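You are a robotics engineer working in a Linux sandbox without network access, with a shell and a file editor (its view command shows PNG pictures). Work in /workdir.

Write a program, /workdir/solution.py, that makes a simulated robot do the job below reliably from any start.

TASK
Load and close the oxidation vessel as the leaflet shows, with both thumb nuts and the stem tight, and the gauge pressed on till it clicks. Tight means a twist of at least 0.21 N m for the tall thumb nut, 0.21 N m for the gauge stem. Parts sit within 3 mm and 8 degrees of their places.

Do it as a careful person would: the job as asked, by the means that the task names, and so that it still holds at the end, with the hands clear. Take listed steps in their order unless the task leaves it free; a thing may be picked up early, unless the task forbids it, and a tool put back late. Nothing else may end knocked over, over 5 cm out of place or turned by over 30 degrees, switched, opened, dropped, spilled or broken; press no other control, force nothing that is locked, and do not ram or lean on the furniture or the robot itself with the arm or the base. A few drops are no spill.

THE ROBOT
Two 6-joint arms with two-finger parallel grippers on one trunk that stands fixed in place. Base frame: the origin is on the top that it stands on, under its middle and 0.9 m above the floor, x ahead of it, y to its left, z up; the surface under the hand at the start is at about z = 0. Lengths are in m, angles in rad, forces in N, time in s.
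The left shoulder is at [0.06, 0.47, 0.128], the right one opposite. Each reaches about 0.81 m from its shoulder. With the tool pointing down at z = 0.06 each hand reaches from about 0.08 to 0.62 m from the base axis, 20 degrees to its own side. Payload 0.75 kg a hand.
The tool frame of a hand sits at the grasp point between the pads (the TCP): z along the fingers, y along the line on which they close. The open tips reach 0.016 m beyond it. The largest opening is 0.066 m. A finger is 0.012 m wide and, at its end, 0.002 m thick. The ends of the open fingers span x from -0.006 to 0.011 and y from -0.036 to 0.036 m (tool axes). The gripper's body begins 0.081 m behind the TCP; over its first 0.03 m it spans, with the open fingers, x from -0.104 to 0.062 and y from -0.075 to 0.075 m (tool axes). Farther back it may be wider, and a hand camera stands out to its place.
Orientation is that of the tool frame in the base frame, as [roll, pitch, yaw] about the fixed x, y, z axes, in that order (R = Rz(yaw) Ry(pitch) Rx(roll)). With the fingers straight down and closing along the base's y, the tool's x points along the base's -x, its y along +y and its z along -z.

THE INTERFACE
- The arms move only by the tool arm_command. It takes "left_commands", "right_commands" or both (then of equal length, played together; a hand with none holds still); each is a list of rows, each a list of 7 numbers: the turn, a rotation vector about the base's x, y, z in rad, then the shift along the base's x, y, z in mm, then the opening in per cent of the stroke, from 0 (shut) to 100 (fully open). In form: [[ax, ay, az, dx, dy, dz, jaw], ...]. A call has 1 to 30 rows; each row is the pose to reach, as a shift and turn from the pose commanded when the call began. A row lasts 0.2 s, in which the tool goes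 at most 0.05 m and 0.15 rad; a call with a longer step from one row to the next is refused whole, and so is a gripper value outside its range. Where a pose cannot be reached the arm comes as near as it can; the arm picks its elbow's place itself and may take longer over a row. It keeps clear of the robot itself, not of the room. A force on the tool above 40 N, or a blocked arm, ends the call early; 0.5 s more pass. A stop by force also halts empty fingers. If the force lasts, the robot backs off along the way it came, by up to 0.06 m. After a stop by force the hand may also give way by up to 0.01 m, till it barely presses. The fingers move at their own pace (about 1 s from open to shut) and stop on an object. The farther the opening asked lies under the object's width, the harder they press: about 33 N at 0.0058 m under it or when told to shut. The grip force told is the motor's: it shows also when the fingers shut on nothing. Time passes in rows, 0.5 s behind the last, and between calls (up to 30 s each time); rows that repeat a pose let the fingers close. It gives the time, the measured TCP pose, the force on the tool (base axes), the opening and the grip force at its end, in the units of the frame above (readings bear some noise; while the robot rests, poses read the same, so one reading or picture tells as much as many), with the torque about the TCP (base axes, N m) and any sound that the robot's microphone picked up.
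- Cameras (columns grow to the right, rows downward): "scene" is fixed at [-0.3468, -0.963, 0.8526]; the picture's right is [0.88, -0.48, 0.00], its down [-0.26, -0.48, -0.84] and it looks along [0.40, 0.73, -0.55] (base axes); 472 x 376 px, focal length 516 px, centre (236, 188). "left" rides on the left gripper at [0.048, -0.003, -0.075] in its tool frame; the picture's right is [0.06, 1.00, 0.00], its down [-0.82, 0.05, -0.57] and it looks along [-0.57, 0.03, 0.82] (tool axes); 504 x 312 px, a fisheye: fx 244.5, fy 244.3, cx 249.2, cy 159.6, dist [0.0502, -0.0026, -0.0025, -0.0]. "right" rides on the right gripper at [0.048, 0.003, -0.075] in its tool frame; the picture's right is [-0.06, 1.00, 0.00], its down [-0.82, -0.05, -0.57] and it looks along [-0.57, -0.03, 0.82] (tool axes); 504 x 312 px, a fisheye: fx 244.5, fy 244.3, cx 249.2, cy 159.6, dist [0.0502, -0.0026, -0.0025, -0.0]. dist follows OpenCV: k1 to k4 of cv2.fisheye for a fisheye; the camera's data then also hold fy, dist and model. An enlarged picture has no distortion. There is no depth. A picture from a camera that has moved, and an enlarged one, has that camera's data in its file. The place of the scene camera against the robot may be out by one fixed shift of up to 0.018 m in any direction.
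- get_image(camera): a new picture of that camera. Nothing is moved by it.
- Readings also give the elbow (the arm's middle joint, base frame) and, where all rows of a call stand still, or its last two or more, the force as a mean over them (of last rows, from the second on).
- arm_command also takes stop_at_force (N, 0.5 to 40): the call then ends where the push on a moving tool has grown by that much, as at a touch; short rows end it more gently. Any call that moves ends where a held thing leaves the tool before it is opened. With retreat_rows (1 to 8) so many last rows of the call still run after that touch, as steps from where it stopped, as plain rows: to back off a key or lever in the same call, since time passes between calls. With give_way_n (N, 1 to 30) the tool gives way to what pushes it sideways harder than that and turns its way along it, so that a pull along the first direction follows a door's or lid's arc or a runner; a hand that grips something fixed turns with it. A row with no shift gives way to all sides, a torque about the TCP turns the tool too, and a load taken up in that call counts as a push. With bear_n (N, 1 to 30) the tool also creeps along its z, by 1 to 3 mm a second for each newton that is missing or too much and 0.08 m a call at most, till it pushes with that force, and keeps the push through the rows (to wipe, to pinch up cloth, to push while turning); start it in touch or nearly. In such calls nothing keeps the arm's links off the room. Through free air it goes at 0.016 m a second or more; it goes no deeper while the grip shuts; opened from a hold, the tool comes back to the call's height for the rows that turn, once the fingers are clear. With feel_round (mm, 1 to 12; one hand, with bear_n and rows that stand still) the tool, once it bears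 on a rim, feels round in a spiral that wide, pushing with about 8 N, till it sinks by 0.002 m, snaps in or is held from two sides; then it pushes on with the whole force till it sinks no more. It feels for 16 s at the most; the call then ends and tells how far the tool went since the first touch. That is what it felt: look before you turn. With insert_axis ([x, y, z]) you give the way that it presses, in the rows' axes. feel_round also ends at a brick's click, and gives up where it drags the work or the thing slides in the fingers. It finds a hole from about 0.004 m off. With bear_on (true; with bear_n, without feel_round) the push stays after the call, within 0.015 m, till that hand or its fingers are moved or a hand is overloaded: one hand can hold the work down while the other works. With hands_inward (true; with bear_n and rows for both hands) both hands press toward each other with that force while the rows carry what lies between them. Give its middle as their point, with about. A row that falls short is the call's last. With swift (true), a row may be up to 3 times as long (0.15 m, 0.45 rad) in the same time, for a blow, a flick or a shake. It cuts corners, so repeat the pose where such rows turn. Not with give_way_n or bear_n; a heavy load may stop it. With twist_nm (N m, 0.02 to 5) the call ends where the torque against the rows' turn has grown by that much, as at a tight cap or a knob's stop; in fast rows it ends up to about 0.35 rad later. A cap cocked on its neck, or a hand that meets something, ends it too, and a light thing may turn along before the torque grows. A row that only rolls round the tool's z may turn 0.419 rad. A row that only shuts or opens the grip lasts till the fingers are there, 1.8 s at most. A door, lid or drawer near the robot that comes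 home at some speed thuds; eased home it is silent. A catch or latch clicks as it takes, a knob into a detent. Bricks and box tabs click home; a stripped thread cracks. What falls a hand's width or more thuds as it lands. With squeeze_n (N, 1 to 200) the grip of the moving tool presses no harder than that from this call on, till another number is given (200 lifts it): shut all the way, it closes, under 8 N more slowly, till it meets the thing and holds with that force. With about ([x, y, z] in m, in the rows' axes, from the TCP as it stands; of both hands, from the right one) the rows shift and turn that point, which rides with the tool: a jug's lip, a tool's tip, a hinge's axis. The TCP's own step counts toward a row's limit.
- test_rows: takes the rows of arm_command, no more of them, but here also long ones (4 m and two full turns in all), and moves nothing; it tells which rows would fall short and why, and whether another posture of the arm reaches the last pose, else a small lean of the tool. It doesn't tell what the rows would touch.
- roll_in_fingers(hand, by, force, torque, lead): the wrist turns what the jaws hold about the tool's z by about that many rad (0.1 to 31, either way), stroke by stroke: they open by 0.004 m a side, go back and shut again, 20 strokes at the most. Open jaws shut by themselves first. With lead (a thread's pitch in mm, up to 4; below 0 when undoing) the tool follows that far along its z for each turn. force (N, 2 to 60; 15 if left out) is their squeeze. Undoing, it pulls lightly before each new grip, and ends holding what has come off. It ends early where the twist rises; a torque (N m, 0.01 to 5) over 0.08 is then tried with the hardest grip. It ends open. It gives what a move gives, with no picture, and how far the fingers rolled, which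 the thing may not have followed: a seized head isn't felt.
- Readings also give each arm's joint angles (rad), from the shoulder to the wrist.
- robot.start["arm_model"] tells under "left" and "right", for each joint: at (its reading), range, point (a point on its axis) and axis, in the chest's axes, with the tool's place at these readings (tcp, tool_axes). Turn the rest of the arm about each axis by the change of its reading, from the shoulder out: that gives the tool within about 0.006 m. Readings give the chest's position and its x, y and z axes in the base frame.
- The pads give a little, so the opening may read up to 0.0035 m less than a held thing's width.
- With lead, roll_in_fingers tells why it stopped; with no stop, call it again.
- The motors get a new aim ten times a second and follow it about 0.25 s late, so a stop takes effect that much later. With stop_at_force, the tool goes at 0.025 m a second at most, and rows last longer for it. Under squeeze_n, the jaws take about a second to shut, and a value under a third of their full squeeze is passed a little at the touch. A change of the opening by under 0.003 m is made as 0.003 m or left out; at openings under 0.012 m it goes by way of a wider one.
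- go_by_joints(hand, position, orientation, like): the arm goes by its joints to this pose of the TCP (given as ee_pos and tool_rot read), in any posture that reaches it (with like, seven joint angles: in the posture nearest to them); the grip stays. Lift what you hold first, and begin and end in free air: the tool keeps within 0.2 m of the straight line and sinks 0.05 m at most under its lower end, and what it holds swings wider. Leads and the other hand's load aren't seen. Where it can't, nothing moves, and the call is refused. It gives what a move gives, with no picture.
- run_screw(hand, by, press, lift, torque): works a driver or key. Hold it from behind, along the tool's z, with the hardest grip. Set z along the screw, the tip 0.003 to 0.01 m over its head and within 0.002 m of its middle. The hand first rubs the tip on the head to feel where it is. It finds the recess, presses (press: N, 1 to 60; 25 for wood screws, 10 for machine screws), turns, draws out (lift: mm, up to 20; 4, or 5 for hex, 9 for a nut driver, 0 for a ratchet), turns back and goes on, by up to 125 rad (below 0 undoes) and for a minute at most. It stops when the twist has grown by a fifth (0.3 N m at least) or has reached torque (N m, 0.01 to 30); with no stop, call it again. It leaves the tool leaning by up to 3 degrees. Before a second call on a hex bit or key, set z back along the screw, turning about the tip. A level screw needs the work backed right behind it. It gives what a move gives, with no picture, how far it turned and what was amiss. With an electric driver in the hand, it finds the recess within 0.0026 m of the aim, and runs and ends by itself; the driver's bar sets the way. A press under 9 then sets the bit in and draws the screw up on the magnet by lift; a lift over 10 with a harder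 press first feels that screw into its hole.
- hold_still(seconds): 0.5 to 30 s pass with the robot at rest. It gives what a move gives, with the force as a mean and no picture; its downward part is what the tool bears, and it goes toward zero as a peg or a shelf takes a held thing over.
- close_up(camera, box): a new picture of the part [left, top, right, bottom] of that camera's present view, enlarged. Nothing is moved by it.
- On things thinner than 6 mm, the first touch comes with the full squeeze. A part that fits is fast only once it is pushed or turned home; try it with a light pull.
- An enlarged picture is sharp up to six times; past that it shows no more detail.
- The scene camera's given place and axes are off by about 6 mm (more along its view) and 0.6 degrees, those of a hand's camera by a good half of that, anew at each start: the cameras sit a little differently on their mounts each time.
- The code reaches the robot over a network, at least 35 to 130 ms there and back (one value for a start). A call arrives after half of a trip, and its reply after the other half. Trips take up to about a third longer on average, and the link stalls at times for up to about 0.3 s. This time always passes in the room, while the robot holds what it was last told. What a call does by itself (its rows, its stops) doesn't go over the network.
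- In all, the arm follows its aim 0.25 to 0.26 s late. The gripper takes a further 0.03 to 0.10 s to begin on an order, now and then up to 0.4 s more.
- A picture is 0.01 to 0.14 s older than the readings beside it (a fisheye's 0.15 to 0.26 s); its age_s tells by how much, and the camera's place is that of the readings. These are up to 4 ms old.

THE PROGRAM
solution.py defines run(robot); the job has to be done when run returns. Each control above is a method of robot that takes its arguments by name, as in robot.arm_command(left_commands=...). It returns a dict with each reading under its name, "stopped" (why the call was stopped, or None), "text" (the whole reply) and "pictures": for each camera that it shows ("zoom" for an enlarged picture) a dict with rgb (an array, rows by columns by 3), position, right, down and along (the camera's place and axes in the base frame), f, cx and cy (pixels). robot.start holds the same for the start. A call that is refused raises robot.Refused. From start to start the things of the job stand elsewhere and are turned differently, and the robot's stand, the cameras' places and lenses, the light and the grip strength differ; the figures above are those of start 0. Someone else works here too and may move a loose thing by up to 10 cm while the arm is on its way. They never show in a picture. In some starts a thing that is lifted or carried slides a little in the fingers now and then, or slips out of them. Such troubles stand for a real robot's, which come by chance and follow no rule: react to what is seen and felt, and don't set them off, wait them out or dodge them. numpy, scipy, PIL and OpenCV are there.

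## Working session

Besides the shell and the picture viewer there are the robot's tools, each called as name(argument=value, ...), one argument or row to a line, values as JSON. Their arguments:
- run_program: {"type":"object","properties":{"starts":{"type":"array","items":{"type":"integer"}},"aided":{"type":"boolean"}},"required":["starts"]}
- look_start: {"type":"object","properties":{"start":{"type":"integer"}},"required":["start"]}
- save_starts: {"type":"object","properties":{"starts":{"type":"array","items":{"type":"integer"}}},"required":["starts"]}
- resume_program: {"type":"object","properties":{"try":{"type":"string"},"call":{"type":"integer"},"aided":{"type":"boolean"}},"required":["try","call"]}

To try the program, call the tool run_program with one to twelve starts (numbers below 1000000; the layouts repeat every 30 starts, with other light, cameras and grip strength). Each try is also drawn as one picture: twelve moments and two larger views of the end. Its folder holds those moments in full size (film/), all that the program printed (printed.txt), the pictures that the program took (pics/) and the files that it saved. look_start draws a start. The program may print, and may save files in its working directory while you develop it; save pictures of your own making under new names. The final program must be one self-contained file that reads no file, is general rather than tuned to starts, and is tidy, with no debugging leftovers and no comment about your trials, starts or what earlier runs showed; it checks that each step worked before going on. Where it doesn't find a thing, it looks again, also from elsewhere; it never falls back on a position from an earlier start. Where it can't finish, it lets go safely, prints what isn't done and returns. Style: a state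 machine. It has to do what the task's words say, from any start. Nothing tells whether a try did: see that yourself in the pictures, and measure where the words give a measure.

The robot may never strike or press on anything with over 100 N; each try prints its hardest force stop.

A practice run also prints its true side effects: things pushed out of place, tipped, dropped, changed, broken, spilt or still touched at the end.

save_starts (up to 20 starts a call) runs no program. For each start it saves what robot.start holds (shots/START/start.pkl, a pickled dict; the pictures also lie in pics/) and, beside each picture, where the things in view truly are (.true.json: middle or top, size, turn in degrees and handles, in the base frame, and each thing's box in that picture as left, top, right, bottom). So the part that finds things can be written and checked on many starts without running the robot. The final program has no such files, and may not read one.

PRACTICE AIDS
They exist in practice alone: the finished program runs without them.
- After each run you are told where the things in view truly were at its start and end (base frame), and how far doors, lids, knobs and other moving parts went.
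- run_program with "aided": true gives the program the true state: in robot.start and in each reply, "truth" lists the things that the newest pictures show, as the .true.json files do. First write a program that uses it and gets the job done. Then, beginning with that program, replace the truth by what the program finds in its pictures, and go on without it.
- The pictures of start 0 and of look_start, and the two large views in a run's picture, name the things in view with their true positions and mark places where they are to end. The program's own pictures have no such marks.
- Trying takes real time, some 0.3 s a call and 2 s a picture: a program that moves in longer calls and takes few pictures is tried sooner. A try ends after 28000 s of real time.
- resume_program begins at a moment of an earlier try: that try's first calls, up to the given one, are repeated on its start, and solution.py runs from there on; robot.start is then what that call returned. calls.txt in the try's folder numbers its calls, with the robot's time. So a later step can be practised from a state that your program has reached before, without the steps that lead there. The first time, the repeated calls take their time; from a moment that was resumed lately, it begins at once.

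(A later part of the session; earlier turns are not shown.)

```bash
cd /workdir; cat src/80_job.py
```

```text
# --------------------------------------------------------------------- job

SURVEY = {"left": [(0.28, 0.14), (0.08, 0.17), (0.16, 0.38), (0.33, 0.42), (0.5, 0.38), (0.46, 0.15)],
          "right": [(0.48, -0.29), (0.3, -0.3), (0.12, -0.29), (0.08, -0.06), (0.28, -0.04), (0.46, -0.06)]}
STROKE = 2.6
TIGHT = 0.21
TWIST_DOUBT = 0.08
MOST_FAILURES = 9


class Job:
    """The state machine. Each state is a method that returns the next state; any trouble leads to recover."""

    def __init__(self, robot):
        self.refused = robot.Refused
        self.arms = [Arm(robot, side) for side in SURVEY]
        self.scene = Scene(self.arms)
        self.arm = self.part = self.move = self.shots = self.base = self.failed = None
        self.state = self.survey

    def run(self):
        while self.state:
            try:
                self.state = self.state()
            except (Trouble, self.refused) as trouble:
                print("%s: %s" % (self.state.__name__, trouble))
                self.failed = self.state
                self.state = {self.recover: self.give_up, self.give_up: self.clear_hands,
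                              self.clear_hands: self.report}.get(self.state, self.recover)

    # ---- helpers

    def use(self, arm):
        """Makes this the working arm and takes the other one out of the way."""
        for other in self.arms:
            if other is not arm and self.arm in (None, other):
                self.scene.park(other)
        self.arm = arm

    def sweep(self):
        """Pictures of the whole table from above."""
        shots = []
        for arm in self.arms:
            self.use(arm)
            for x, y in SURVEY[arm.side]:
                self.scene.look_down(arm, np.array([x, y, 0]), (0.42, 0.48, 0.55))
                shots.append((arm, arm.snap(WIDE)))
        return shots

    def holding(self):
        return 0.6 * self.move.hold.width - MM < self.arm.opening < self.move.hold.width + 5 * MM

    @property
    def held(self):
        return self.arm.pose @ self.part.in_hand

    @property
    def load(self):
        return self.part.in_hand.at(self.part.shape.skin())

    def look_at_held(self, doubt):
        if not self.holding():
            raise Trouble("the %s is not in the hand" % self.part.name)
        self.scene.sight_held(self.arm, self.part, self.arm.look(self.arm.pose.at(self.load)), doubt)

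    def miss(self, height, doubt):
        """Looks how far the held part is from a place so high over its seat."""
        if not self.holding():
            raise Trouble("the %s is not in the hand" % self.part.name)
        self.base = self.scene.sight_both(self.arm, self.part, doubt)
        return self.part.seat(self.base, height).p - self.held.p

    def let_go(self, pose):
        """Opens the fingers and draws them clear of the part, which stays at that pose."""
        arm, part = self.arm, self.part
        tool = arm.pose
        tall = max((tool.at(TIP) - (tool @ self.move.hold.inverse()).at(part.shape.skin())) @ tool.axis)
        arm.open_to(self.move.hold.opening, squeeze_n=200)
        part.in_hand, part.pose, part.last_seen = None, pose, pose
        arm.back_off(max(tall, 0) + 0.025)
        arm.open_to(0.066)

    def stroke(self, angle, squeeze, step, **options):
        """Turns the part on its thread by up to that angle. At the wrist's end the fingers go back for a new grip."""
        arm, part = self.arm, self.part
        if arm.q[5] > STROKE - 0.1:
            arm.open_to(self.move.hold.width + 0.009)
            arm.spin(-STROKE - arm.q[5])
            arm.push(-STROKE / np.pi * part.kind.thread / part.kind.turns * UP, rest=0)
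            arm.open_to(0, squeeze_n=squeeze)
        part.turns_left -= arm.spin(min(angle, STROKE - arm.q[5], 29 * step), step, **options) / (2 * np.pi)
        log("stroke", part.turns_left, arm.twist, arm.pose.p * 1000, arm.opening, arm.reply[arm.side + "_wrist_force"], [t[3] for t in tz(part.name)])
        if not self.holding():
            raise Trouble("the fingers have lost the %s" % part.name)

    # ---- getting to know the table

    def survey(self):
        self.shots = self.sweep()
        for arm in self.arms:
            arm.find_camera([shot for its, shot in self.shots if its is arm])
        self.scene.find_vessel(self.shots)
        return self.calibrate

    def calibrate(self):
        """Each arm looks at the vessel in postures that differ as much as they can."""
        scene = self.scene
        for arm in self.arms[::-1]:
            self.use(arm)
            point = scene.vessel.pose.p * [1, 1, 0] + 0.06 * UP
            poses = [pose for distance in (0.33, 0.39, 0.46) for pose, slant in scene.outlooks(arm, point, distance)
                     if slant < 0.75]
            angles = np.array([arm.joints(pose) for pose in poses]) * [2, 2, 2, 2, 2, 1]
            chosen, seen = [np.linalg.norm(angles - angles.mean(0), axis=1).argmin()], 0
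            while len(chosen) < 9:
                chosen.append(np.linalg.norm(angles[:, None] - angles[chosen], axis=2).min(1).argmax())
            for k in chosen[:1] + sorted(chosen[1:6], key=lambda k: angles[k, 5]) + chosen[6:]:
                if seen < 6:
                    scene.go(arm, poses[k])
                    box = arm.box_round(scene.vessel.skin, 0.03 if seen else 0.055)
                    seen += scene.sight_vessel(arm, arm.snap(box), 1)
            if seen < 3:
                raise Trouble("the %s camera does not find the vessel" % arm.side)
        return self.take_stock

    def take_stock(self):
        scene = self.scene
        scene.leaflet = find_leaflet([arm.view(shot) for arm, shot in self.shots], scene.vessel.pose)
        scene.locate(scene.parts, self.shots)
        self.shots, scene.seen = None, scene.vessel.pose
        return self.choose

    # ---- one part after the other

    def choose(self):
        """Picks the next step of the leaflet. Both nuts are run down first, and then tightened by turns."""
        waiting = [part for part in self.scene.parts if not part.seated][:1]
        loose = [part for part in self.scene.parts[::-1] if part.seated and part.passes_left]
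        if loose and not any(part.name == "nut" for part in waiting):
            self.part = max(loose, key=lambda part: part.passes_left)
        elif waiting:
            self.part = waiting[0]
        else:
            return self.clear_hands
        if self.part.failures + self.part.rests / 2 > MOST_FAILURES:
            return self.give_up
        return self.plan if self.part.pose else self.find

    def find(self):
        """Looks for a part that is not where it was: near its last place first, then all over the table."""
        scene, part, shots = self.scene, self.part, []
        for shift in ((0, 0), (0.1, 0.05), (-0.1, -0.05), (0.05, -0.12), (-0.05, 0.12)) if part.last_seen else ():
            point = np.r_[part.last_seen.p[:2] + shift, 0]
            self.use(min(self.arms, key=lambda arm: np.linalg.norm(arm.links.shoulder - point) - 0.12 * (arm is self.arm)))
            scene.look_down(self.arm, point, (0.36, 0.42, 0.5))
            shots.append((self.arm, self.arm.snap(WIDE)))
            scene.locate([part], shots, fallen=True)
            if part.pose:
                return self.plan
        scene.locate([part], shots + self.sweep(), fallen=True)
        if not part.pose:
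            raise Trouble("the %s is not to be seen" % part.name)
        return self.plan

    def plan(self):
        part = self.part
        move = Planner(self.scene, part, self.arm).next_move()
        if move.score <= 0:
            part.pose = part.pose if part.seated else None
            raise Trouble("no arm can take the %s to its place" % part.name)
        self.move, self.scene.seen = move, self.scene.vessel.pose
        self.use(move.arm)
        return self.reach

    def reach(self):
        """Brings the open fingers round the part, looking again at each stage."""
        arm, part, hold, scene = self.arm, self.part, self.move.hold, self.scene
        planned = part.pose
        tool = planned @ hold
        near = 0.006 + max((tool.at(TIP) - part.skin) @ tool.axis) + part.kind.drop * part.seated

        def goal(doubt):
            seen = scene.sight(arm, part, doubt)
            if part.name == "head" or seen.lean > 0.5:
                return seen @ hold
            return Pose(seen.at(hold.centre) - tool.R @ hold.local(hold.centre), tool.R)

        arm.open_to(hold.opening)
        scene.go(arm, arm.nearest(tool.moved(-(near + 0.035) * tool.axis)), exact=True)
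        place = goal(0.01)
        if (np.linalg.norm(place.p - tool.p) > 0.025 or np.linalg.norm(place.R - tool.R) > 0.5
                or part.on_rib(planned) != part.on_rib(part.pose)):
            return self.plan
        for _ in range(3):
            arm.approach(place.moved(-near * place.axis), 1.1 * MM, 3)
            place = goal(2.5 * MM)
            miss = arm.pose.local(place.p)
            log("grasp miss", miss * 1000, near)
            if np.hypot(*miss[:2]) < 1.6 * MM:
                break
        arm.aim = arm.q
        arm.move(arm.pose.moved((miss[2] - 0.5 * MM) * arm.pose.axis), 0.05, rest=1)
        miss = arm.pose.local(goal(1.5 * MM).p)
        log("grasp miss", miss * 1000)
        if miss[2] > 1.5 * MM:
            arm.move(arm.pose.moved(miss[2] * place.axis))
        return self.lift if not part.seated else self.tighten if part.kind.thread else self.press

    def lift(self):
        arm, part, hold = self.arm, self.part, self.move.hold
        arm.open_to(0, squeeze_n=part.kind.squeeze)
        log("closed", arm.opening, arm.reply[arm.side + "_grip_force"])
        if not self.holding():
            raise Trouble("the fingers have missed the %s" % part.name)
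        part.in_hand = arm.pose.inverse() @ part.pose
        part.in_hand.p[1] += part.kind.wall - part.in_hand.at(hold.centre)[1]
        part.pose = None
        arm.back_off(0.04, UP)
        self.look_at_held(2 * MM)
        log("held", arm.opening, part.in_hand.at(hold.centre) * 1000, np.degrees(turn_vector(part.in_hand.R @ hold.R)))
        return self.set_down if self.move.rest else self.carry

    def set_down(self):
        """Stands or lays the part on the table, so that it can be taken anew in a better hold."""
        arm, part, rest = self.arm, self.part, self.move.rest
        self.scene.go(arm, rest.up(0.025) @ part.in_hand.inverse(), self.load, speed=0.15, exact=True)
        for doubt in (3 * MM, 1 * MM):
            self.look_at_held(doubt)
            level = swing(self.held.axis, rest.axis)
            log("setting", self.held.p, np.degrees(np.linalg.norm(turn_vector(level))))
            if np.linalg.norm(turn_vector(level)) < (0.1 if rest.lean > 0.5 else 0.02):
                break
            arm.approach(Pose(rest.p + 0.014 * UP, level @ self.held.R) @ part.in_hand.inverse(), 4 * MM)
        arm.push((rest.at(part.shape.skin())[:, 2].min() - arm.pose.at(self.load)[:, 2].min() - 0.007) * UP)
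        log("set", self.held.p, np.degrees(self.held.lean))
        part.rests += 1
        self.let_go(Pose([*self.held.p[:2], rest.p[2]], rest.R))
        return self.choose

    def carry(self):
        arm, part = self.arm, self.part
        seat = Planner(self.scene, part, arm).placing(arm, self.move.hold, part.in_hand).rest
        if seat is None:
            raise Trouble("the %s cannot be seated as it is held" % part.name)
        over = arm.nearest(seat.up(part.kind.hover) @ part.in_hand.inverse())
        self.scene.go(arm, over, self.load, speed=0.15, exact=True)
        self.scene.seen = self.scene.vessel.pose
        return self.align

    def align(self):
        """Brings the part right over its entry, by what the camera sees of both."""
        arm, part = self.arm, self.part
        height = part.kind.entry - part.kind.seat + 0.004
        for k in range(6):
            miss, held = self.miss(height, 1.5 * MM if k else 4.5 * MM), self.held
            seat = part.seat(self.base, height)
            R = swing(held.axis, UP) @ held.R
            if part.name == "head":
                R = turn(UP * wrap(seat.yaw - Pose(R=R).yaw, np.pi)) @ R
            askew = turn_vector(R @ held.R.T) * [1, 1, 2.5]
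            log("miss", miss * 1000, np.degrees(askew))
            if k == 5 or k and (np.linalg.norm(miss * [1, 1, 0.1]) < (0.5 + 0.1 * k) * MM
                                and np.linalg.norm(askew) < 0.02 + 0.005 * k):
                return self.insert
            arm.approach(Pose(seat.p, R) @ part.in_hand.inverse(), 0.55 * MM if k else 0.9 * MM, 4, part.in_hand.p)

    def insert(self):
        """Lowers the part, first just into its entry and then all the way."""
        arm, part, kind = self.arm, self.part, self.part.kind
        entry, lowest = kind.entry - kind.seat, kind.drop + kind.thread
        above = self.held.p[2] - part.seat(self.base).p[2]
        arm.aim, arm.clicked = arm.q, False
        for height in [entry - 0.009, lowest] if entry > lowest + 0.016 else [lowest]:
            for _ in range(2):
                arm.push(-(above - height + (0.004 if height == kind.thread else 0)) * UP)
                before, above = above, -self.miss(0, 2 * MM)[2]
                log("lowered", (self.held.p - part.seat(self.base).p) * 1000, "wanted", height * 1000, np.degrees(self.held.lean), arm.reply[arm.side + "_wrist_force"])
                if above < height + 0.003 or above > before - 0.004:
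                    break
            if above > height + 0.0045:
                raise Trouble("the %s does not go in" % part.name)
        if part.name == "gauge" and arm.clicked:
            part.passes_left = 0
        return self.screw if kind.thread else self.release

    def screw(self):
        """Runs a nut or the stem down its thread with a light grip, till it is nearly home."""
        part = self.part
        part.in_hand, part.pose, part.seated, part.turns_left = None, part.seat(), True, part.kind.turns
        while part.turns_left > 0.15:
            self.stroke(2 * np.pi * (part.turns_left - 0.1), 12, 0.4, twist_nm=0.15)
            if self.arm.reply["stopped"]:
                break
        return self.release

    def tighten(self):
        """Turns on in small steps with the hardest grip, till three of the last few have met a high twist."""
        arm, part, twists = self.arm, self.part, []
        arm.open_to(0, squeeze_n=200)
        while sum(twist > TIGHT + TWIST_DOUBT for twist in twists[-7:]) < 3:
            if part.turns_left < -1.5:
                part.seated, part.pose = False, part.seat(height=part.kind.thread)
                raise Trouble("the %s does not come tight" % part.name)
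            self.stroke(max(0.15, 2 * np.pi * (part.turns_left - 0.15)), 200, 0.08)
            twists.append(arm.twist)
        if part.turns_left > 0.8:
            raise Trouble("the %s is tight before it is home" % part.name)
        part.passes_left -= 1
        return self.release

    def press(self):
        """Presses with the finger tips: the seal ring down onto the rim, the gauge till it clicks."""
        arm, part = self.arm, self.part
        arm.clicked = False
        for force in part.kind.forces:
            if not arm.clicked:
                arm.bear(force, 12)
                log("PRESS", force, arm.reply[arm.side + "_wrist_force"], arm.pose.p * 1000, tz(part.name))
        if part.name == "gauge" and not arm.clicked:
            raise Trouble("the gauge does not click")
        part.passes_left = 0
        arm.back_off(0.04, UP)
        arm.open_to(0.066)
        return self.check

    def release(self):
        self.let_go(self.part.seat())
        return self.check

    def check(self):
        """Looks whether the part sits where it belongs."""
        part = self.part
        found = self.scene.inspect(self.arm, part)
        off = found.pose
        part.seated = (found.quality > 0.2 and np.linalg.norm(off.p[:2]) < 4 * MM and off.lean < 0.13
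                       and off.p[2] < 4.5 * MM + part.kind.thread)
        part.pose = part.seat() if part.seated else part.seat() @ off if found.quality > 0.3 else None
        if part.seated:
            return self.choose
        if part.name == "ring" and part.pose and off.p[2] < 0.025 and np.linalg.norm(off.p[:2]) < 8 * MM:
            high_side = np.arctan2(-part.pose.axis[0], part.pose.axis[1])
            part.pose, part.seated, part.passes_left = upright(part.seat().p, high_side), True, 1
        raise Trouble("the %s is not on its seat" % part.name)

    # ---- endings

    def recover(self):
        """Gets the hand out of trouble. A part that keeps failing as it is held is put back and taken anew."""
        arm, part = self.arm, self.part
        if part is None or part.failures > MOST_FAILURES + 2:
            return self.give_up
        part.failures += 1
        if part.in_hand and self.holding():
            arm.back_off(0.03, UP)
            if part.failures % 3 == 0 or part.failures > MOST_FAILURES:
                self.move = self.move._replace(rest=part.last_seen)
            return self.set_down if self.move.rest else self.carry
        if part.in_hand:
            part.last_seen, part.in_hand = self.held, None
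        if self.failed in (self.find, self.plan, self.check):
            return self.choose
        arm.open_to(self.move.hold.opening, squeeze_n=200)
        if arm.pose.p[2] < 0.25:
            arm.back_off(0.05)
        arm.open_to(0.066)
        over_seat = np.linalg.norm((arm.pose.at(TIP) - part.seat().p)[:2]) < 0.04
        return self.check if over_seat and (part.seated or not part.pose) else self.choose

    def give_up(self):
        """Lowers what the hand still holds till it rests, and lets go."""
        if self.part and self.part.in_hand and self.holding():
            self.arm.push(-self.arm.pose.at(self.load)[:, 2].min() * UP, stop_at_force=10)
            self.let_go(self.held)
        return self.clear_hands

    def clear_hands(self):
        for arm in self.arms:
            self.scene.park(arm)
        return self.report

    def report(self):
        undone = [part.name for part in self.scene.parts if not part.seated or part.passes_left]
        print("Not done: " + ", ".join(undone) if undone else "The vessel is loaded and closed.")


def run(robot):
    Job(robot).run()
```

```bash
cd /workdir; cat exp/hooks.py; cat dev/build.py
```

```text
import pickle,base64,time,os,io,traceback
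np.set_printoptions(precision=2,suppress=True,linewidth=200)
DEV=dict(n=0,calls=0,log=open('log.txt','w'),robot=None,clock=0,job=None)
def log(*a): print('[%d %.0f]'%(DEV['calls'],DEV['clock']),*[round(x,4) if isinstance(x,float) else x for x in a],file=DEV['log'],flush=True)
class Spy:
    def __init__(s,robot): s.robot=robot; s.start=robot.start; s.Refused=robot.Refused; s.truth={}; s.latest={}; s.keys=set(robot.start); s.note(robot.start)
    def note(s,r):
        seen={}
        for t in r.get('truth',[]): seen.setdefault(t['name'],[]).append(t)
        s.truth.update(seen); s.latest=seen; DEV['clock']=r.get('clock',DEV['clock'])
    def __getattr__(s,name):
        def call(**k):
            try: r=getattr(s.robot,name)(**k)
            except s.Refused as e: DEV['calls']+=1; log('REFUSED',name,e); raise
            DEV['calls']+=1; s.note(r)
            if r.get('stopped'): log('STOP',name,r['stopped'])
            for key,val in r.items():
                if key not in s.keys and 'mean force' not in key and 'joints allow' not in key and 'of its own' not in key and key not in('fingers rolled','strokes','stopped','text','truth'): log('NOTE',name,key,val)
            return r
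        return call
NAMES={'liner':'glass liner','coil':'copper coil','cover':'white liner cover','spring':'hold-down spring','ring':'black seal ring','head':'steel vessel head','washer':'steel washer','nut':'tall thumb nut','gasket':'copper gasket','stem':'gauge stem','gauge':'pressure gauge'}
def tz(name): return [(t['centre'],t['tilt'],t['foot_top_z'][0],t['yaw']) for t in DEV['robot'].latest.get(NAMES[name],[])]
def shape_name(shape): return next((k for k,v in globals().items() if v is shape),'mix')
_fit=fit
def fit(view,shape,guesses,stiffness,others=(),tries=4):
    f=_fit(view,shape,guesses,stiffness,others,tries)
    if tries>2:
        DEV['n']+=1; nm='f%03d_%s'%(DEV['n'],shape_name(shape)); os.makedirs('fits',exist_ok=True)
        g=min(guesses,key=lambda g:np.linalg.norm(turn_vector(f.pose.R@g.R.T)))
        log(' ',nm,'q %.2f n %d'%(f.quality,f.count),'p',np.round(f.pose.p*1000,1),'d',np.round((f.pose.at(shape.middle)-g.at(shape.middle))*1000,1),'lean %.1f'%np.degrees(f.pose.lean))
        P=lambda p:(p.p,p.R)
        pickle.dump(dict(png=cv2.imencode('.jpg',view.rgb,[1,95])[1],f=view.f,centre=view.centre,free=np.packbits(view.free),camera=P(view.camera),shape=shape_name(shape),bodies=shape.bodies,guesses=[P(g) for g in guesses],stiffness=stiffness,others=[(o.bodies,P(p)) for o,p in others],pose=P(f.pose),quality=f.quality,truth=DEV['robot'].latest,state=DEV['job'].state.__name__),open('fits/%s.pkl'%nm,'wb'))
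    return f
def shared(): return {**{k:v for k,v in globals().items() if isinstance(v,Shape) or isinstance(v,type) and v.__module__==Pose.__module__},**{'K'+k:v for k,v in KINDS.items()},'robot':DEV['robot'],'refused':DEV['robot'].Refused}
def dumps(job):
    ids={id(v):k for k,v in shared().items()}
    class P(pickle.Pickler):
        def persistent_id(s,o):
            if id(o) in ids: return ids[id(o)]
            if isinstance(o,dict) and 'rgb' in o: return ('pic',{k:v for k,v in o.items() if k!='rgb'},cv2.imencode('.jpg',o['rgb'],[1,93])[1])
    for a in job.arms: a.reply={k:v for k,v in a.reply.items() if k not in('pictures','truth')}
    b=io.BytesIO(); P(b).dump((DEV['calls'],job)); return b.getvalue()
def loads(blob):
    S=shared()
    class U(pickle.Unpickler):
        def persistent_load(s,k): return S[k] if isinstance(k,str) else {**k[1],'rgb':cv2.imdecode(k[2],1)}
    return U(io.BytesIO(blob)).load()
_follow=Arm.follow
def follow(self,poses,*a,**k):
    q0=self.q; ok=_follow(self,poses,*a,**k); g=poses[-1]; e=turn_vector(self.pose.R@g.R.T)
    if np.linalg.norm(e)>.05: log('      big miss',self.side,((self.pose.p-g.p)*1000).round(1),np.degrees(e).round(1),'q0',q0.round(2),'q',self.q.round(2),'dq',((self.q-self.joints(g))*1000).round())
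    return ok
Arm.follow=follow
def watch(name):
    state=getattr(Job,name)
    @functools.wraps(state)
    def watched(self):
        os.makedirs('cp',exist_ok=True); p=self.part; tag='%04d_%s_%s'%(DEV['calls'],name,p.name if p else '')
        if name not in('choose','release'): open('cp/%s.pkl'%tag,'wb').write(dumps(self))
        if name!='choose': log('STATE',name,p and p.name,self.arm and self.arm.side)
        if DEV.get('until') and DEV['until'](self,name): return None
        try: nxt=state(self)
        except Trouble as e: log('TROUBLE',name,e,p and tz(p.name)); raise
        if name=='plan': m=self.move; log('PLAN %.2f'%m.score,m.arm.side,m.hold.grip,'tilt %.0f'%np.degrees(m.hold.tilt),m.arm.joints(p.pose@m.hold),m.rest and (m.rest.p*1000,np.degrees(m.rest.lean).round()))
        if name in('check','reach','find','insert'): log('TRUTH',name,p.name,tz(p.name))
        return nxt
    setattr(Job,name,watched)
for _n in 'survey calibrate take_stock choose find plan reach lift set_down carry align insert screw tighten press release check recover give_up clear_hands report'.split(): watch(_n)
def run(robot):
    r=DEV['robot']=Spy(robot)
    if robot.start['clock']>.01 and 'STATES' in globals(): DEV['calls'],job=loads(base64.b64decode(STATES[-1]))
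    else: job=Job(r)
    DEV['job']=job
    if 'prepare' in globals(): prepare(job)
    try: job.run()
    except Exception: log('CRASH',traceback.format_exc()); print(traceback.format_exc()[-600:])
    if 'afterwards' in globals(): afterwards(job)
import sys,glob,base64,re
# usage: build.py [--final] [extra files...]  -> solution.py = src/*.py + extras
parts=[open(f).read().strip('\n') for f in sorted(glob.glob('/workdir/src/*.py'))]
if '--final' in sys.argv: parts=[re.sub(r'(?m)^ *log\(.*\n','',p+'\n').strip('\n') for p in parts]
for f in sys.argv[1:]:
    if f!='--final': parts.append('STATES=[%r]'%base64.b64encode(open(f,'rb').read()) if f.endswith('.pkl') else open(f).read().strip('\n'))
open('/workdir/solution.py','w').write('\n\n\n'.join(parts)+'\n')
compile(open('/workdir/solution.py').read(),'solution.py','exec')
```

```bash
cd /workdir; cat /tmp/sub.py; grep -h "NOTE" runs/031_*/log.txt | sed 's/^\[[0-9 ]*\] //' | cut -c1-110 | sort | uniq -c | sort -rn | head -30; echo; grep -h "grasp miss" runs/031_*/log.txt | grep -v "\] 0\.[0-9]*$" | sed 's/.*miss \[//; s/\].*//' | python3 -c "
import sys,numpy as np
a=np.array([[float(x) for x in l.split()] for l in sys.stdin]); print(len(a)); print('lat',np.percentile(np.hypot(a[:,0],a[:,1]),[50,80,90,95,99,100]).round(1)); print('z',np.percentile(a[:,2],[0,1,5,10,25,50,75,90,95,99,100]).round(1))"
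```

```text
def sub(f,a,b,n=1):
    f='/workdir/src/'+f if '/' not in f else f
    s=open(f).read(); assert a in s,(f,a); open(f,'w').write(s.replace(a,b,n))
     77 NOTE arm_command left hand out of reach, approached as far as the arm can row 1 (row 1: the arm would meet the
     18 NOTE arm_command left hand out of reach, approached as far as the arm can row 5 (row 5: the arm would meet the
      9 NOTE arm_command left hand out of reach, approached as far as the arm can row 2 (row 2: the arm would meet the
      4 NOTE arm_command heard snap
      3 NOTE arm_command left hand out of reach, approached as far as the arm can row 3 (row 3: the arm would meet the
      2 NOTE arm_command stopped in row 4 (right hand) the held thing left the tool; the commanded pose is now the mea
      2 NOTE arm_command left hand out of reach, approached as far as the arm can row 4 (row 4: the arm would meet the
      2 NOTE arm_command heard thud
      1 NOTE arm_command stopped in row 8 (right hand) the held thing left the tool; the commanded pose is now the mea
      1 NOTE arm_command stopped in row 29 (left hand) the held thing left the tool; the commanded pose is now the mea
      1 NOTE arm_command stopped in row 10 (right hand) the torque grew by the amount asked; the commanded pose is now
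      1 NOTE arm_command right hand out of reach, approached as far as the arm can row 1 (row 1: the arm can't take th
      1 NOTE arm_command left hand out of reach, approached as far as the arm can row 6 (row 6: the arm would meet the

255
lat [ 1.   1.9  2.5  3.6 12.9 13.7]
z [-6.2 -3.1 -1.5 -0.8  0.2  0.9  1.5  2.6  4.2 40.9 42. ]
```

```bash
cd /workdir; cat dev/mock.py; cat dev/t_find.py; cat dev/sv.py; cat dev/dbg.py; cat dev/show.py; cat dev/lib.py
```

```text
# whole state machine with ideal kinematics and stubbed vision: finds Python errors and planning dead ends
exec(open('/workdir/dev/sv.py').read())
import traceback
class Mock:
    class Refused(Exception): pass
    def __init__(s,S): s.start=S; s.r={k:v for k,v in S.items()}; s.r.update(stopped=None,text=''); s.t=0; s.calls=0; s.pics=0
    def pose(s,side): return Pose(s.r[side+'_ee_pos'],rpy(s.r[side+'_tool_rot']))
    def arm_command(s,left_commands=None,right_commands=None,**o):
        side='left' if left_commands else 'right'; rows=np.array(left_commands or right_commands); assert 1<=len(rows)<=30,len(rows)
        prev=np.zeros(7); P=s.pose(side)
        for row in rows:
            d=turn_vector(turn(row[:3])@turn(prev[:3]).T); roll=np.linalg.norm(np.cross(d,P.axis))<.01 and not row[3:6].any()
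            assert np.linalg.norm(row[3:6]-prev[3:6])<=50 and np.linalg.norm(d)<=(.419 if roll else .15),(row,prev); prev=row
        P=P.moved(rows[-1,3:6]*MM,rows[-1,:3]); s.t+=.65+.2*len(rows); s.calls+=1
        s.r=dict(s.r,stopped=None,heard='snap' if 'bear_n' in o else None); s.r[side+'_moment']=[0,0,.35 if s.job.part.turns_left<.05 else .06]; s.r[side+'_ee_pos']=P.p; s.r[side+'_tool_rot']=Rotation.from_matrix(P.R).as_euler('xyz')
        s.r[side+'_grip_width']=rows[-1,6]*.00066 if rows[-1,6] else s.job.move.hold.width
        return s.r
    def roll_in_fingers(s,hand,**k): s.t+=20; s.r[hand+'_grip_width']=.04; return dict(s.r,stopped='the twist at the wrist rose to the torque asked for')
    def close_up(s,camera,box):
        a=s.job.arms[camera=='right']; C=s.pose(camera)@a.told_mount; s.pics+=1; s.t+=.3
        return dict(pictures=dict(zoom=dict(rgb=np.zeros((504,504,3),np.uint8),position=C.p,right=C.R[:,0],down=C.R[:,1],along=C.R[:,2],f=600,cx=252,cy=252)))
def fit(view,shape,guesses,*a,**k): return Fit(guesses[0],.8,300)
def tz(n): return []
def log(*a):
    if a[0]=='way': print('[way',job.state.__name__,job.part.name,a[1],']',end=' ')
PLAY=PLAY*0; Arm.order=lambda s,q:q
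for k in (range(int(sys.argv[1]),30,int(sys.argv[2])) if len(sys.argv)==3 else map(int,sys.argv[2:])):
    sc=load_found(k); t0=time.time(); r=Mock(pickle.load(open(calfile(k),'rb'))[1]); job=r.job=Job(r)
    S=job.scene; S.leaflet=sc.leaflet; S.vessel.pose=upright(sc.vessel.pose.p,np.pi/2)
    for a,b in zip(S.parts+S.boards,sc.parts+sc.boards): a.pose=a.last_seen=b.pose; a.rib_heading=getattr(b,'rib_heading',None)
    S.parts[5].pose=upright(S.parts[5].pose.p,np.radians(sc.truth[NAMES['head']][0]['yaw']))
    S.locate=lambda parts,*a,**k:[setattr(p,'pose',p.last_seen) for p in parts]
    S.seen=S.vessel.pose; job.state=job.choose; print('==',k,end=' ')
    try: job.run()
    except Exception: traceback.print_exc(limit=-3,file=sys.stdout)
    print('   sim %.0f s, %d moves, %d pics, cpu %.0f'%(r.t,r.calls,r.pics,time.time()-t0),flush=True)
exec(open('/workdir/dev/sv.py').read())
for k in range(int(sys.argv[1]),30,int(sys.argv[2])):
    sc=load_scene(k); t0=time.time(); L=[]
    def log(*a): L.append(a)
    sc.leaflet,_=find_leaflet([a.view(s) for a,s in sc.shots],sc.vessel.pose); sc.locate(sc.parts,sc.shots)
    bad=[]
    for p in sc.parts:
        if p.pose is None: bad.append(p.name+' MISSING'); continue
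        t=min(sc.truth[NAMES[p.name]],key=lambda t:np.linalg.norm(t['centre']-p.middle)); d=(p.middle-t['centre'])*1000
        if np.linalg.norm(d)>13 or abs(np.degrees(p.pose.lean)-t['tilt'])>14 or p.name=='head' and abs(wrap(p.pose.yaw-np.radians(t['yaw']),np.pi))>.1: bad.append('%s %s %d/%d'%(p.name,d.round(),np.degrees(p.pose.lean),t['tilt']))
        if len(p.kind.ribs) and (p.rib_heading is None or abs(wrap(p.rib_heading-np.pi/2-np.radians(t['yaw'])))>.1): bad.append('%s rib %s'%(p.name,p.rib_heading))
    print(k,round(time.time()-t0),bad)
    pickle.dump(([(p.pose and (p.pose.p,p.pose.R),p.rib_heading) for p in sc.parts],[b.pose and (b.pose.p,b.pose.R) for b in sc.boards],(sc.leaflet.p,sc.leaflet.R),L),open('/workdir/cal/found%d.pkl'%k,'wb'))
# helpers: load a saved survey (runs 022-024) into the current classes
exec(open('/workdir/dev/lib.py').read()); os.chdir('/tmp')
if 'log' not in globals():
    def log(*a):
        if os.environ.get('V'): print(*a)
NAMES={'liner':'glass liner','coil':'copper coil','cover':'white liner cover','spring':'hold-down spring','ring':'black seal ring','head':'steel vessel head','washer':'steel washer','nut':'tall thumb nut','gasket':'copper gasket','stem':'gauge stem','gauge':'pressure gauge'}
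def calfile(k): return sorted(glob.glob('/workdir/runs/02[234]_start%d/snaps.pkl'%k))[-1].replace('snaps','cp_cal')
def load_scene(k):
    calls,S,D,_=pickle.load(open(calfile(k),'rb'))
    class R: start=S
    arms=[Arm(R,s) for s in('left','right')]
    def un(d):
        if d[0]=='Pic': return {**d[1],'rgb':cv2.imdecode(d[1]['rgb'],1)}
        return Pose(d[1],d[2]) if d[0]=='Pose' else arms[d[1]=='right'] if d[0]=='Arm' else [un(y) for y in d[1]] if d[0]=='L' else d[1]
    for a,d in zip(arms,D[3:5]):
        for key in('mount','errors'): setattr(a,key,un(d[key]))
    sc=Scene(arms); sc.vessel.pose=un(D[2]['pose']); sc.shots=un(D[0]['shots']); T={}
    for side,box,seen in pickle.load(open(calfile(k).replace('cp_cal','snaps'),'rb')):
        for nm,ts in seen.items():
            for t in ts:
                L=T.setdefault(nm,[])
                if not any(np.linalg.norm(np.subtract(t['centre'],u['centre']))<.01 for u in L): L.append(t)
    sc.truth=T
    return sc
def load_found(k):
    sc=load_scene(k); P,B,L,_=pickle.load(open('/workdir/cal/found%d.pkl'%k,'rb'))
    for p,(pose,rib) in zip(sc.parts,P): p.pose=p.last_seen=pose and Pose(*pose); p.rib_heading=rib
    for b,pose in zip(sc.boards,B): b.pose=pose and Pose(*pose)
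    sc.leaflet=Pose(*L); return sc
exec(open('/workdir/dev/sv.py').read())
def setup(k,upto):
    sc=load_found(k)
    for a in sc.arms: a.errors=np.zeros(9)
    sc.vessel.pose=upright(sc.vessel.pose.p,np.pi/2)
    sc.parts[5].pose=upright(sc.parts[5].pose.p,np.radians(sc.truth[NAMES['head']][0]['yaw']))
    for p in sc.parts[:upto]: p.seated=True; p.pose=p.seat()
    sc.seen=sc.vessel.pose
    return sc
# show.py RUN cols width fit-numbers...  : overlays of logged fits
exec(open('/workdir/dev/lib.py').read())
def load_fit(f):
    d=pickle.load(open(f,'rb')); c=d['centre']+.5
    v=View(dict(rgb=cv2.imdecode(d['png'],1),f=d['f'],cx=c[0],cy=c[1]),Pose(*d['camera'])); v.free=np.unpackbits(d['free']).reshape(504,504)
    d['view']=v; d['S']=Shape(*d['bodies']); d['O']=[(Shape(*b),Pose(*p)) for b,p in d['others']]; d['G']=[Pose(*g) for g in d['guesses']]; d['P']=Pose(*d['pose'])
    return d
def rundir(r): return sorted(glob.glob('/workdir/runs/%s*'%r))[-1]
if __name__=='__main__':
    R=rundir(sys.argv[1]); ims=[]
    for n in sys.argv[4:]:
        raw=n.endswith('r'); ds=[load_fit(glob.glob(R+'/fits/f%03d_*'%int(k))[0]) for k in n.rstrip('r').split('+')]
        sc=max(1,int(sys.argv[3])/504)
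        im=overlay(ds[0]['view'],[] if raw else [(d['S'],d['P'],d['O']) for d in ds],sc,gamma=.85)
        cv2.putText(im,'%s q%.2f'%(n,ds[0]['quality']),(5,20),0,.7,(0,0,255),2); ims.append(im)
    mont(ims,'/workdir/view/m.png',int(sys.argv[2]),w=int(sys.argv[3]))
import pickle,glob,sys,os,json,time
for _f in sorted(glob.glob('/workdir/src/*.py')): exec(compile(open(_f).read(),_f,'exec'))
sys.path.insert(0,'/workdir/dev')
from mont import mont
np.set_printoptions(precision=4,suppress=True,linewidth=200)
def rpy(v): return Rotation.from_euler('xyz',v).as_matrix()
def rawcam(p): return Pose(p['position'],Rotation.from_matrix(np.array([p['right'],p['down'],p['along']]).T).as_matrix())
def overlay(v,items,sc=1,gamma=1.0,crop=False):
    im=(255*(v.rgb[:,:,::-1]/255.)**gamma).astype(np.uint8)
    im=cv2.resize(im,None,fx=sc,fy=sc,interpolation=cv2.INTER_CUBIC); U=[]
    for k,it in enumerate(items):
        o=Outline(v,*it,spacing=4/sc**.5); U.append(o.pixels)
        for p,w,l in zip(o.pixels,o.warm,o.light):
            x,y=np.round((p+.5)*sc-.5).astype(int)
            cv2.rectangle(im,(x,y),(x,y),(255,0,255) if w else (255,255,0) if l else [(0,230,0),(0,0,255)][k%2],-1)
    if crop and len(np.vstack(U)):
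        U=np.vstack(U)*sc; a=np.maximum(U.min(0)-20,0).astype(int); b=(U.max(0)+20).astype(int); im=im[a[1]:b[1],a[0]:b[0]]
    return im
def load_survey(d):
    X=pickle.load(open(d+'/survey.pkl','rb')); S,M,shots=X[:3]
    class R: start=S
    arms={s:Arm(R,s) for s in('left','right')}
    for s,a in arms.items(): a.find_camera([sh for t,sh in shots if t==s])
    if len(X)>3:
        for s,a in arms.items(): a.errors=X[3][s]
    return S,arms,shots,X[4:]
```

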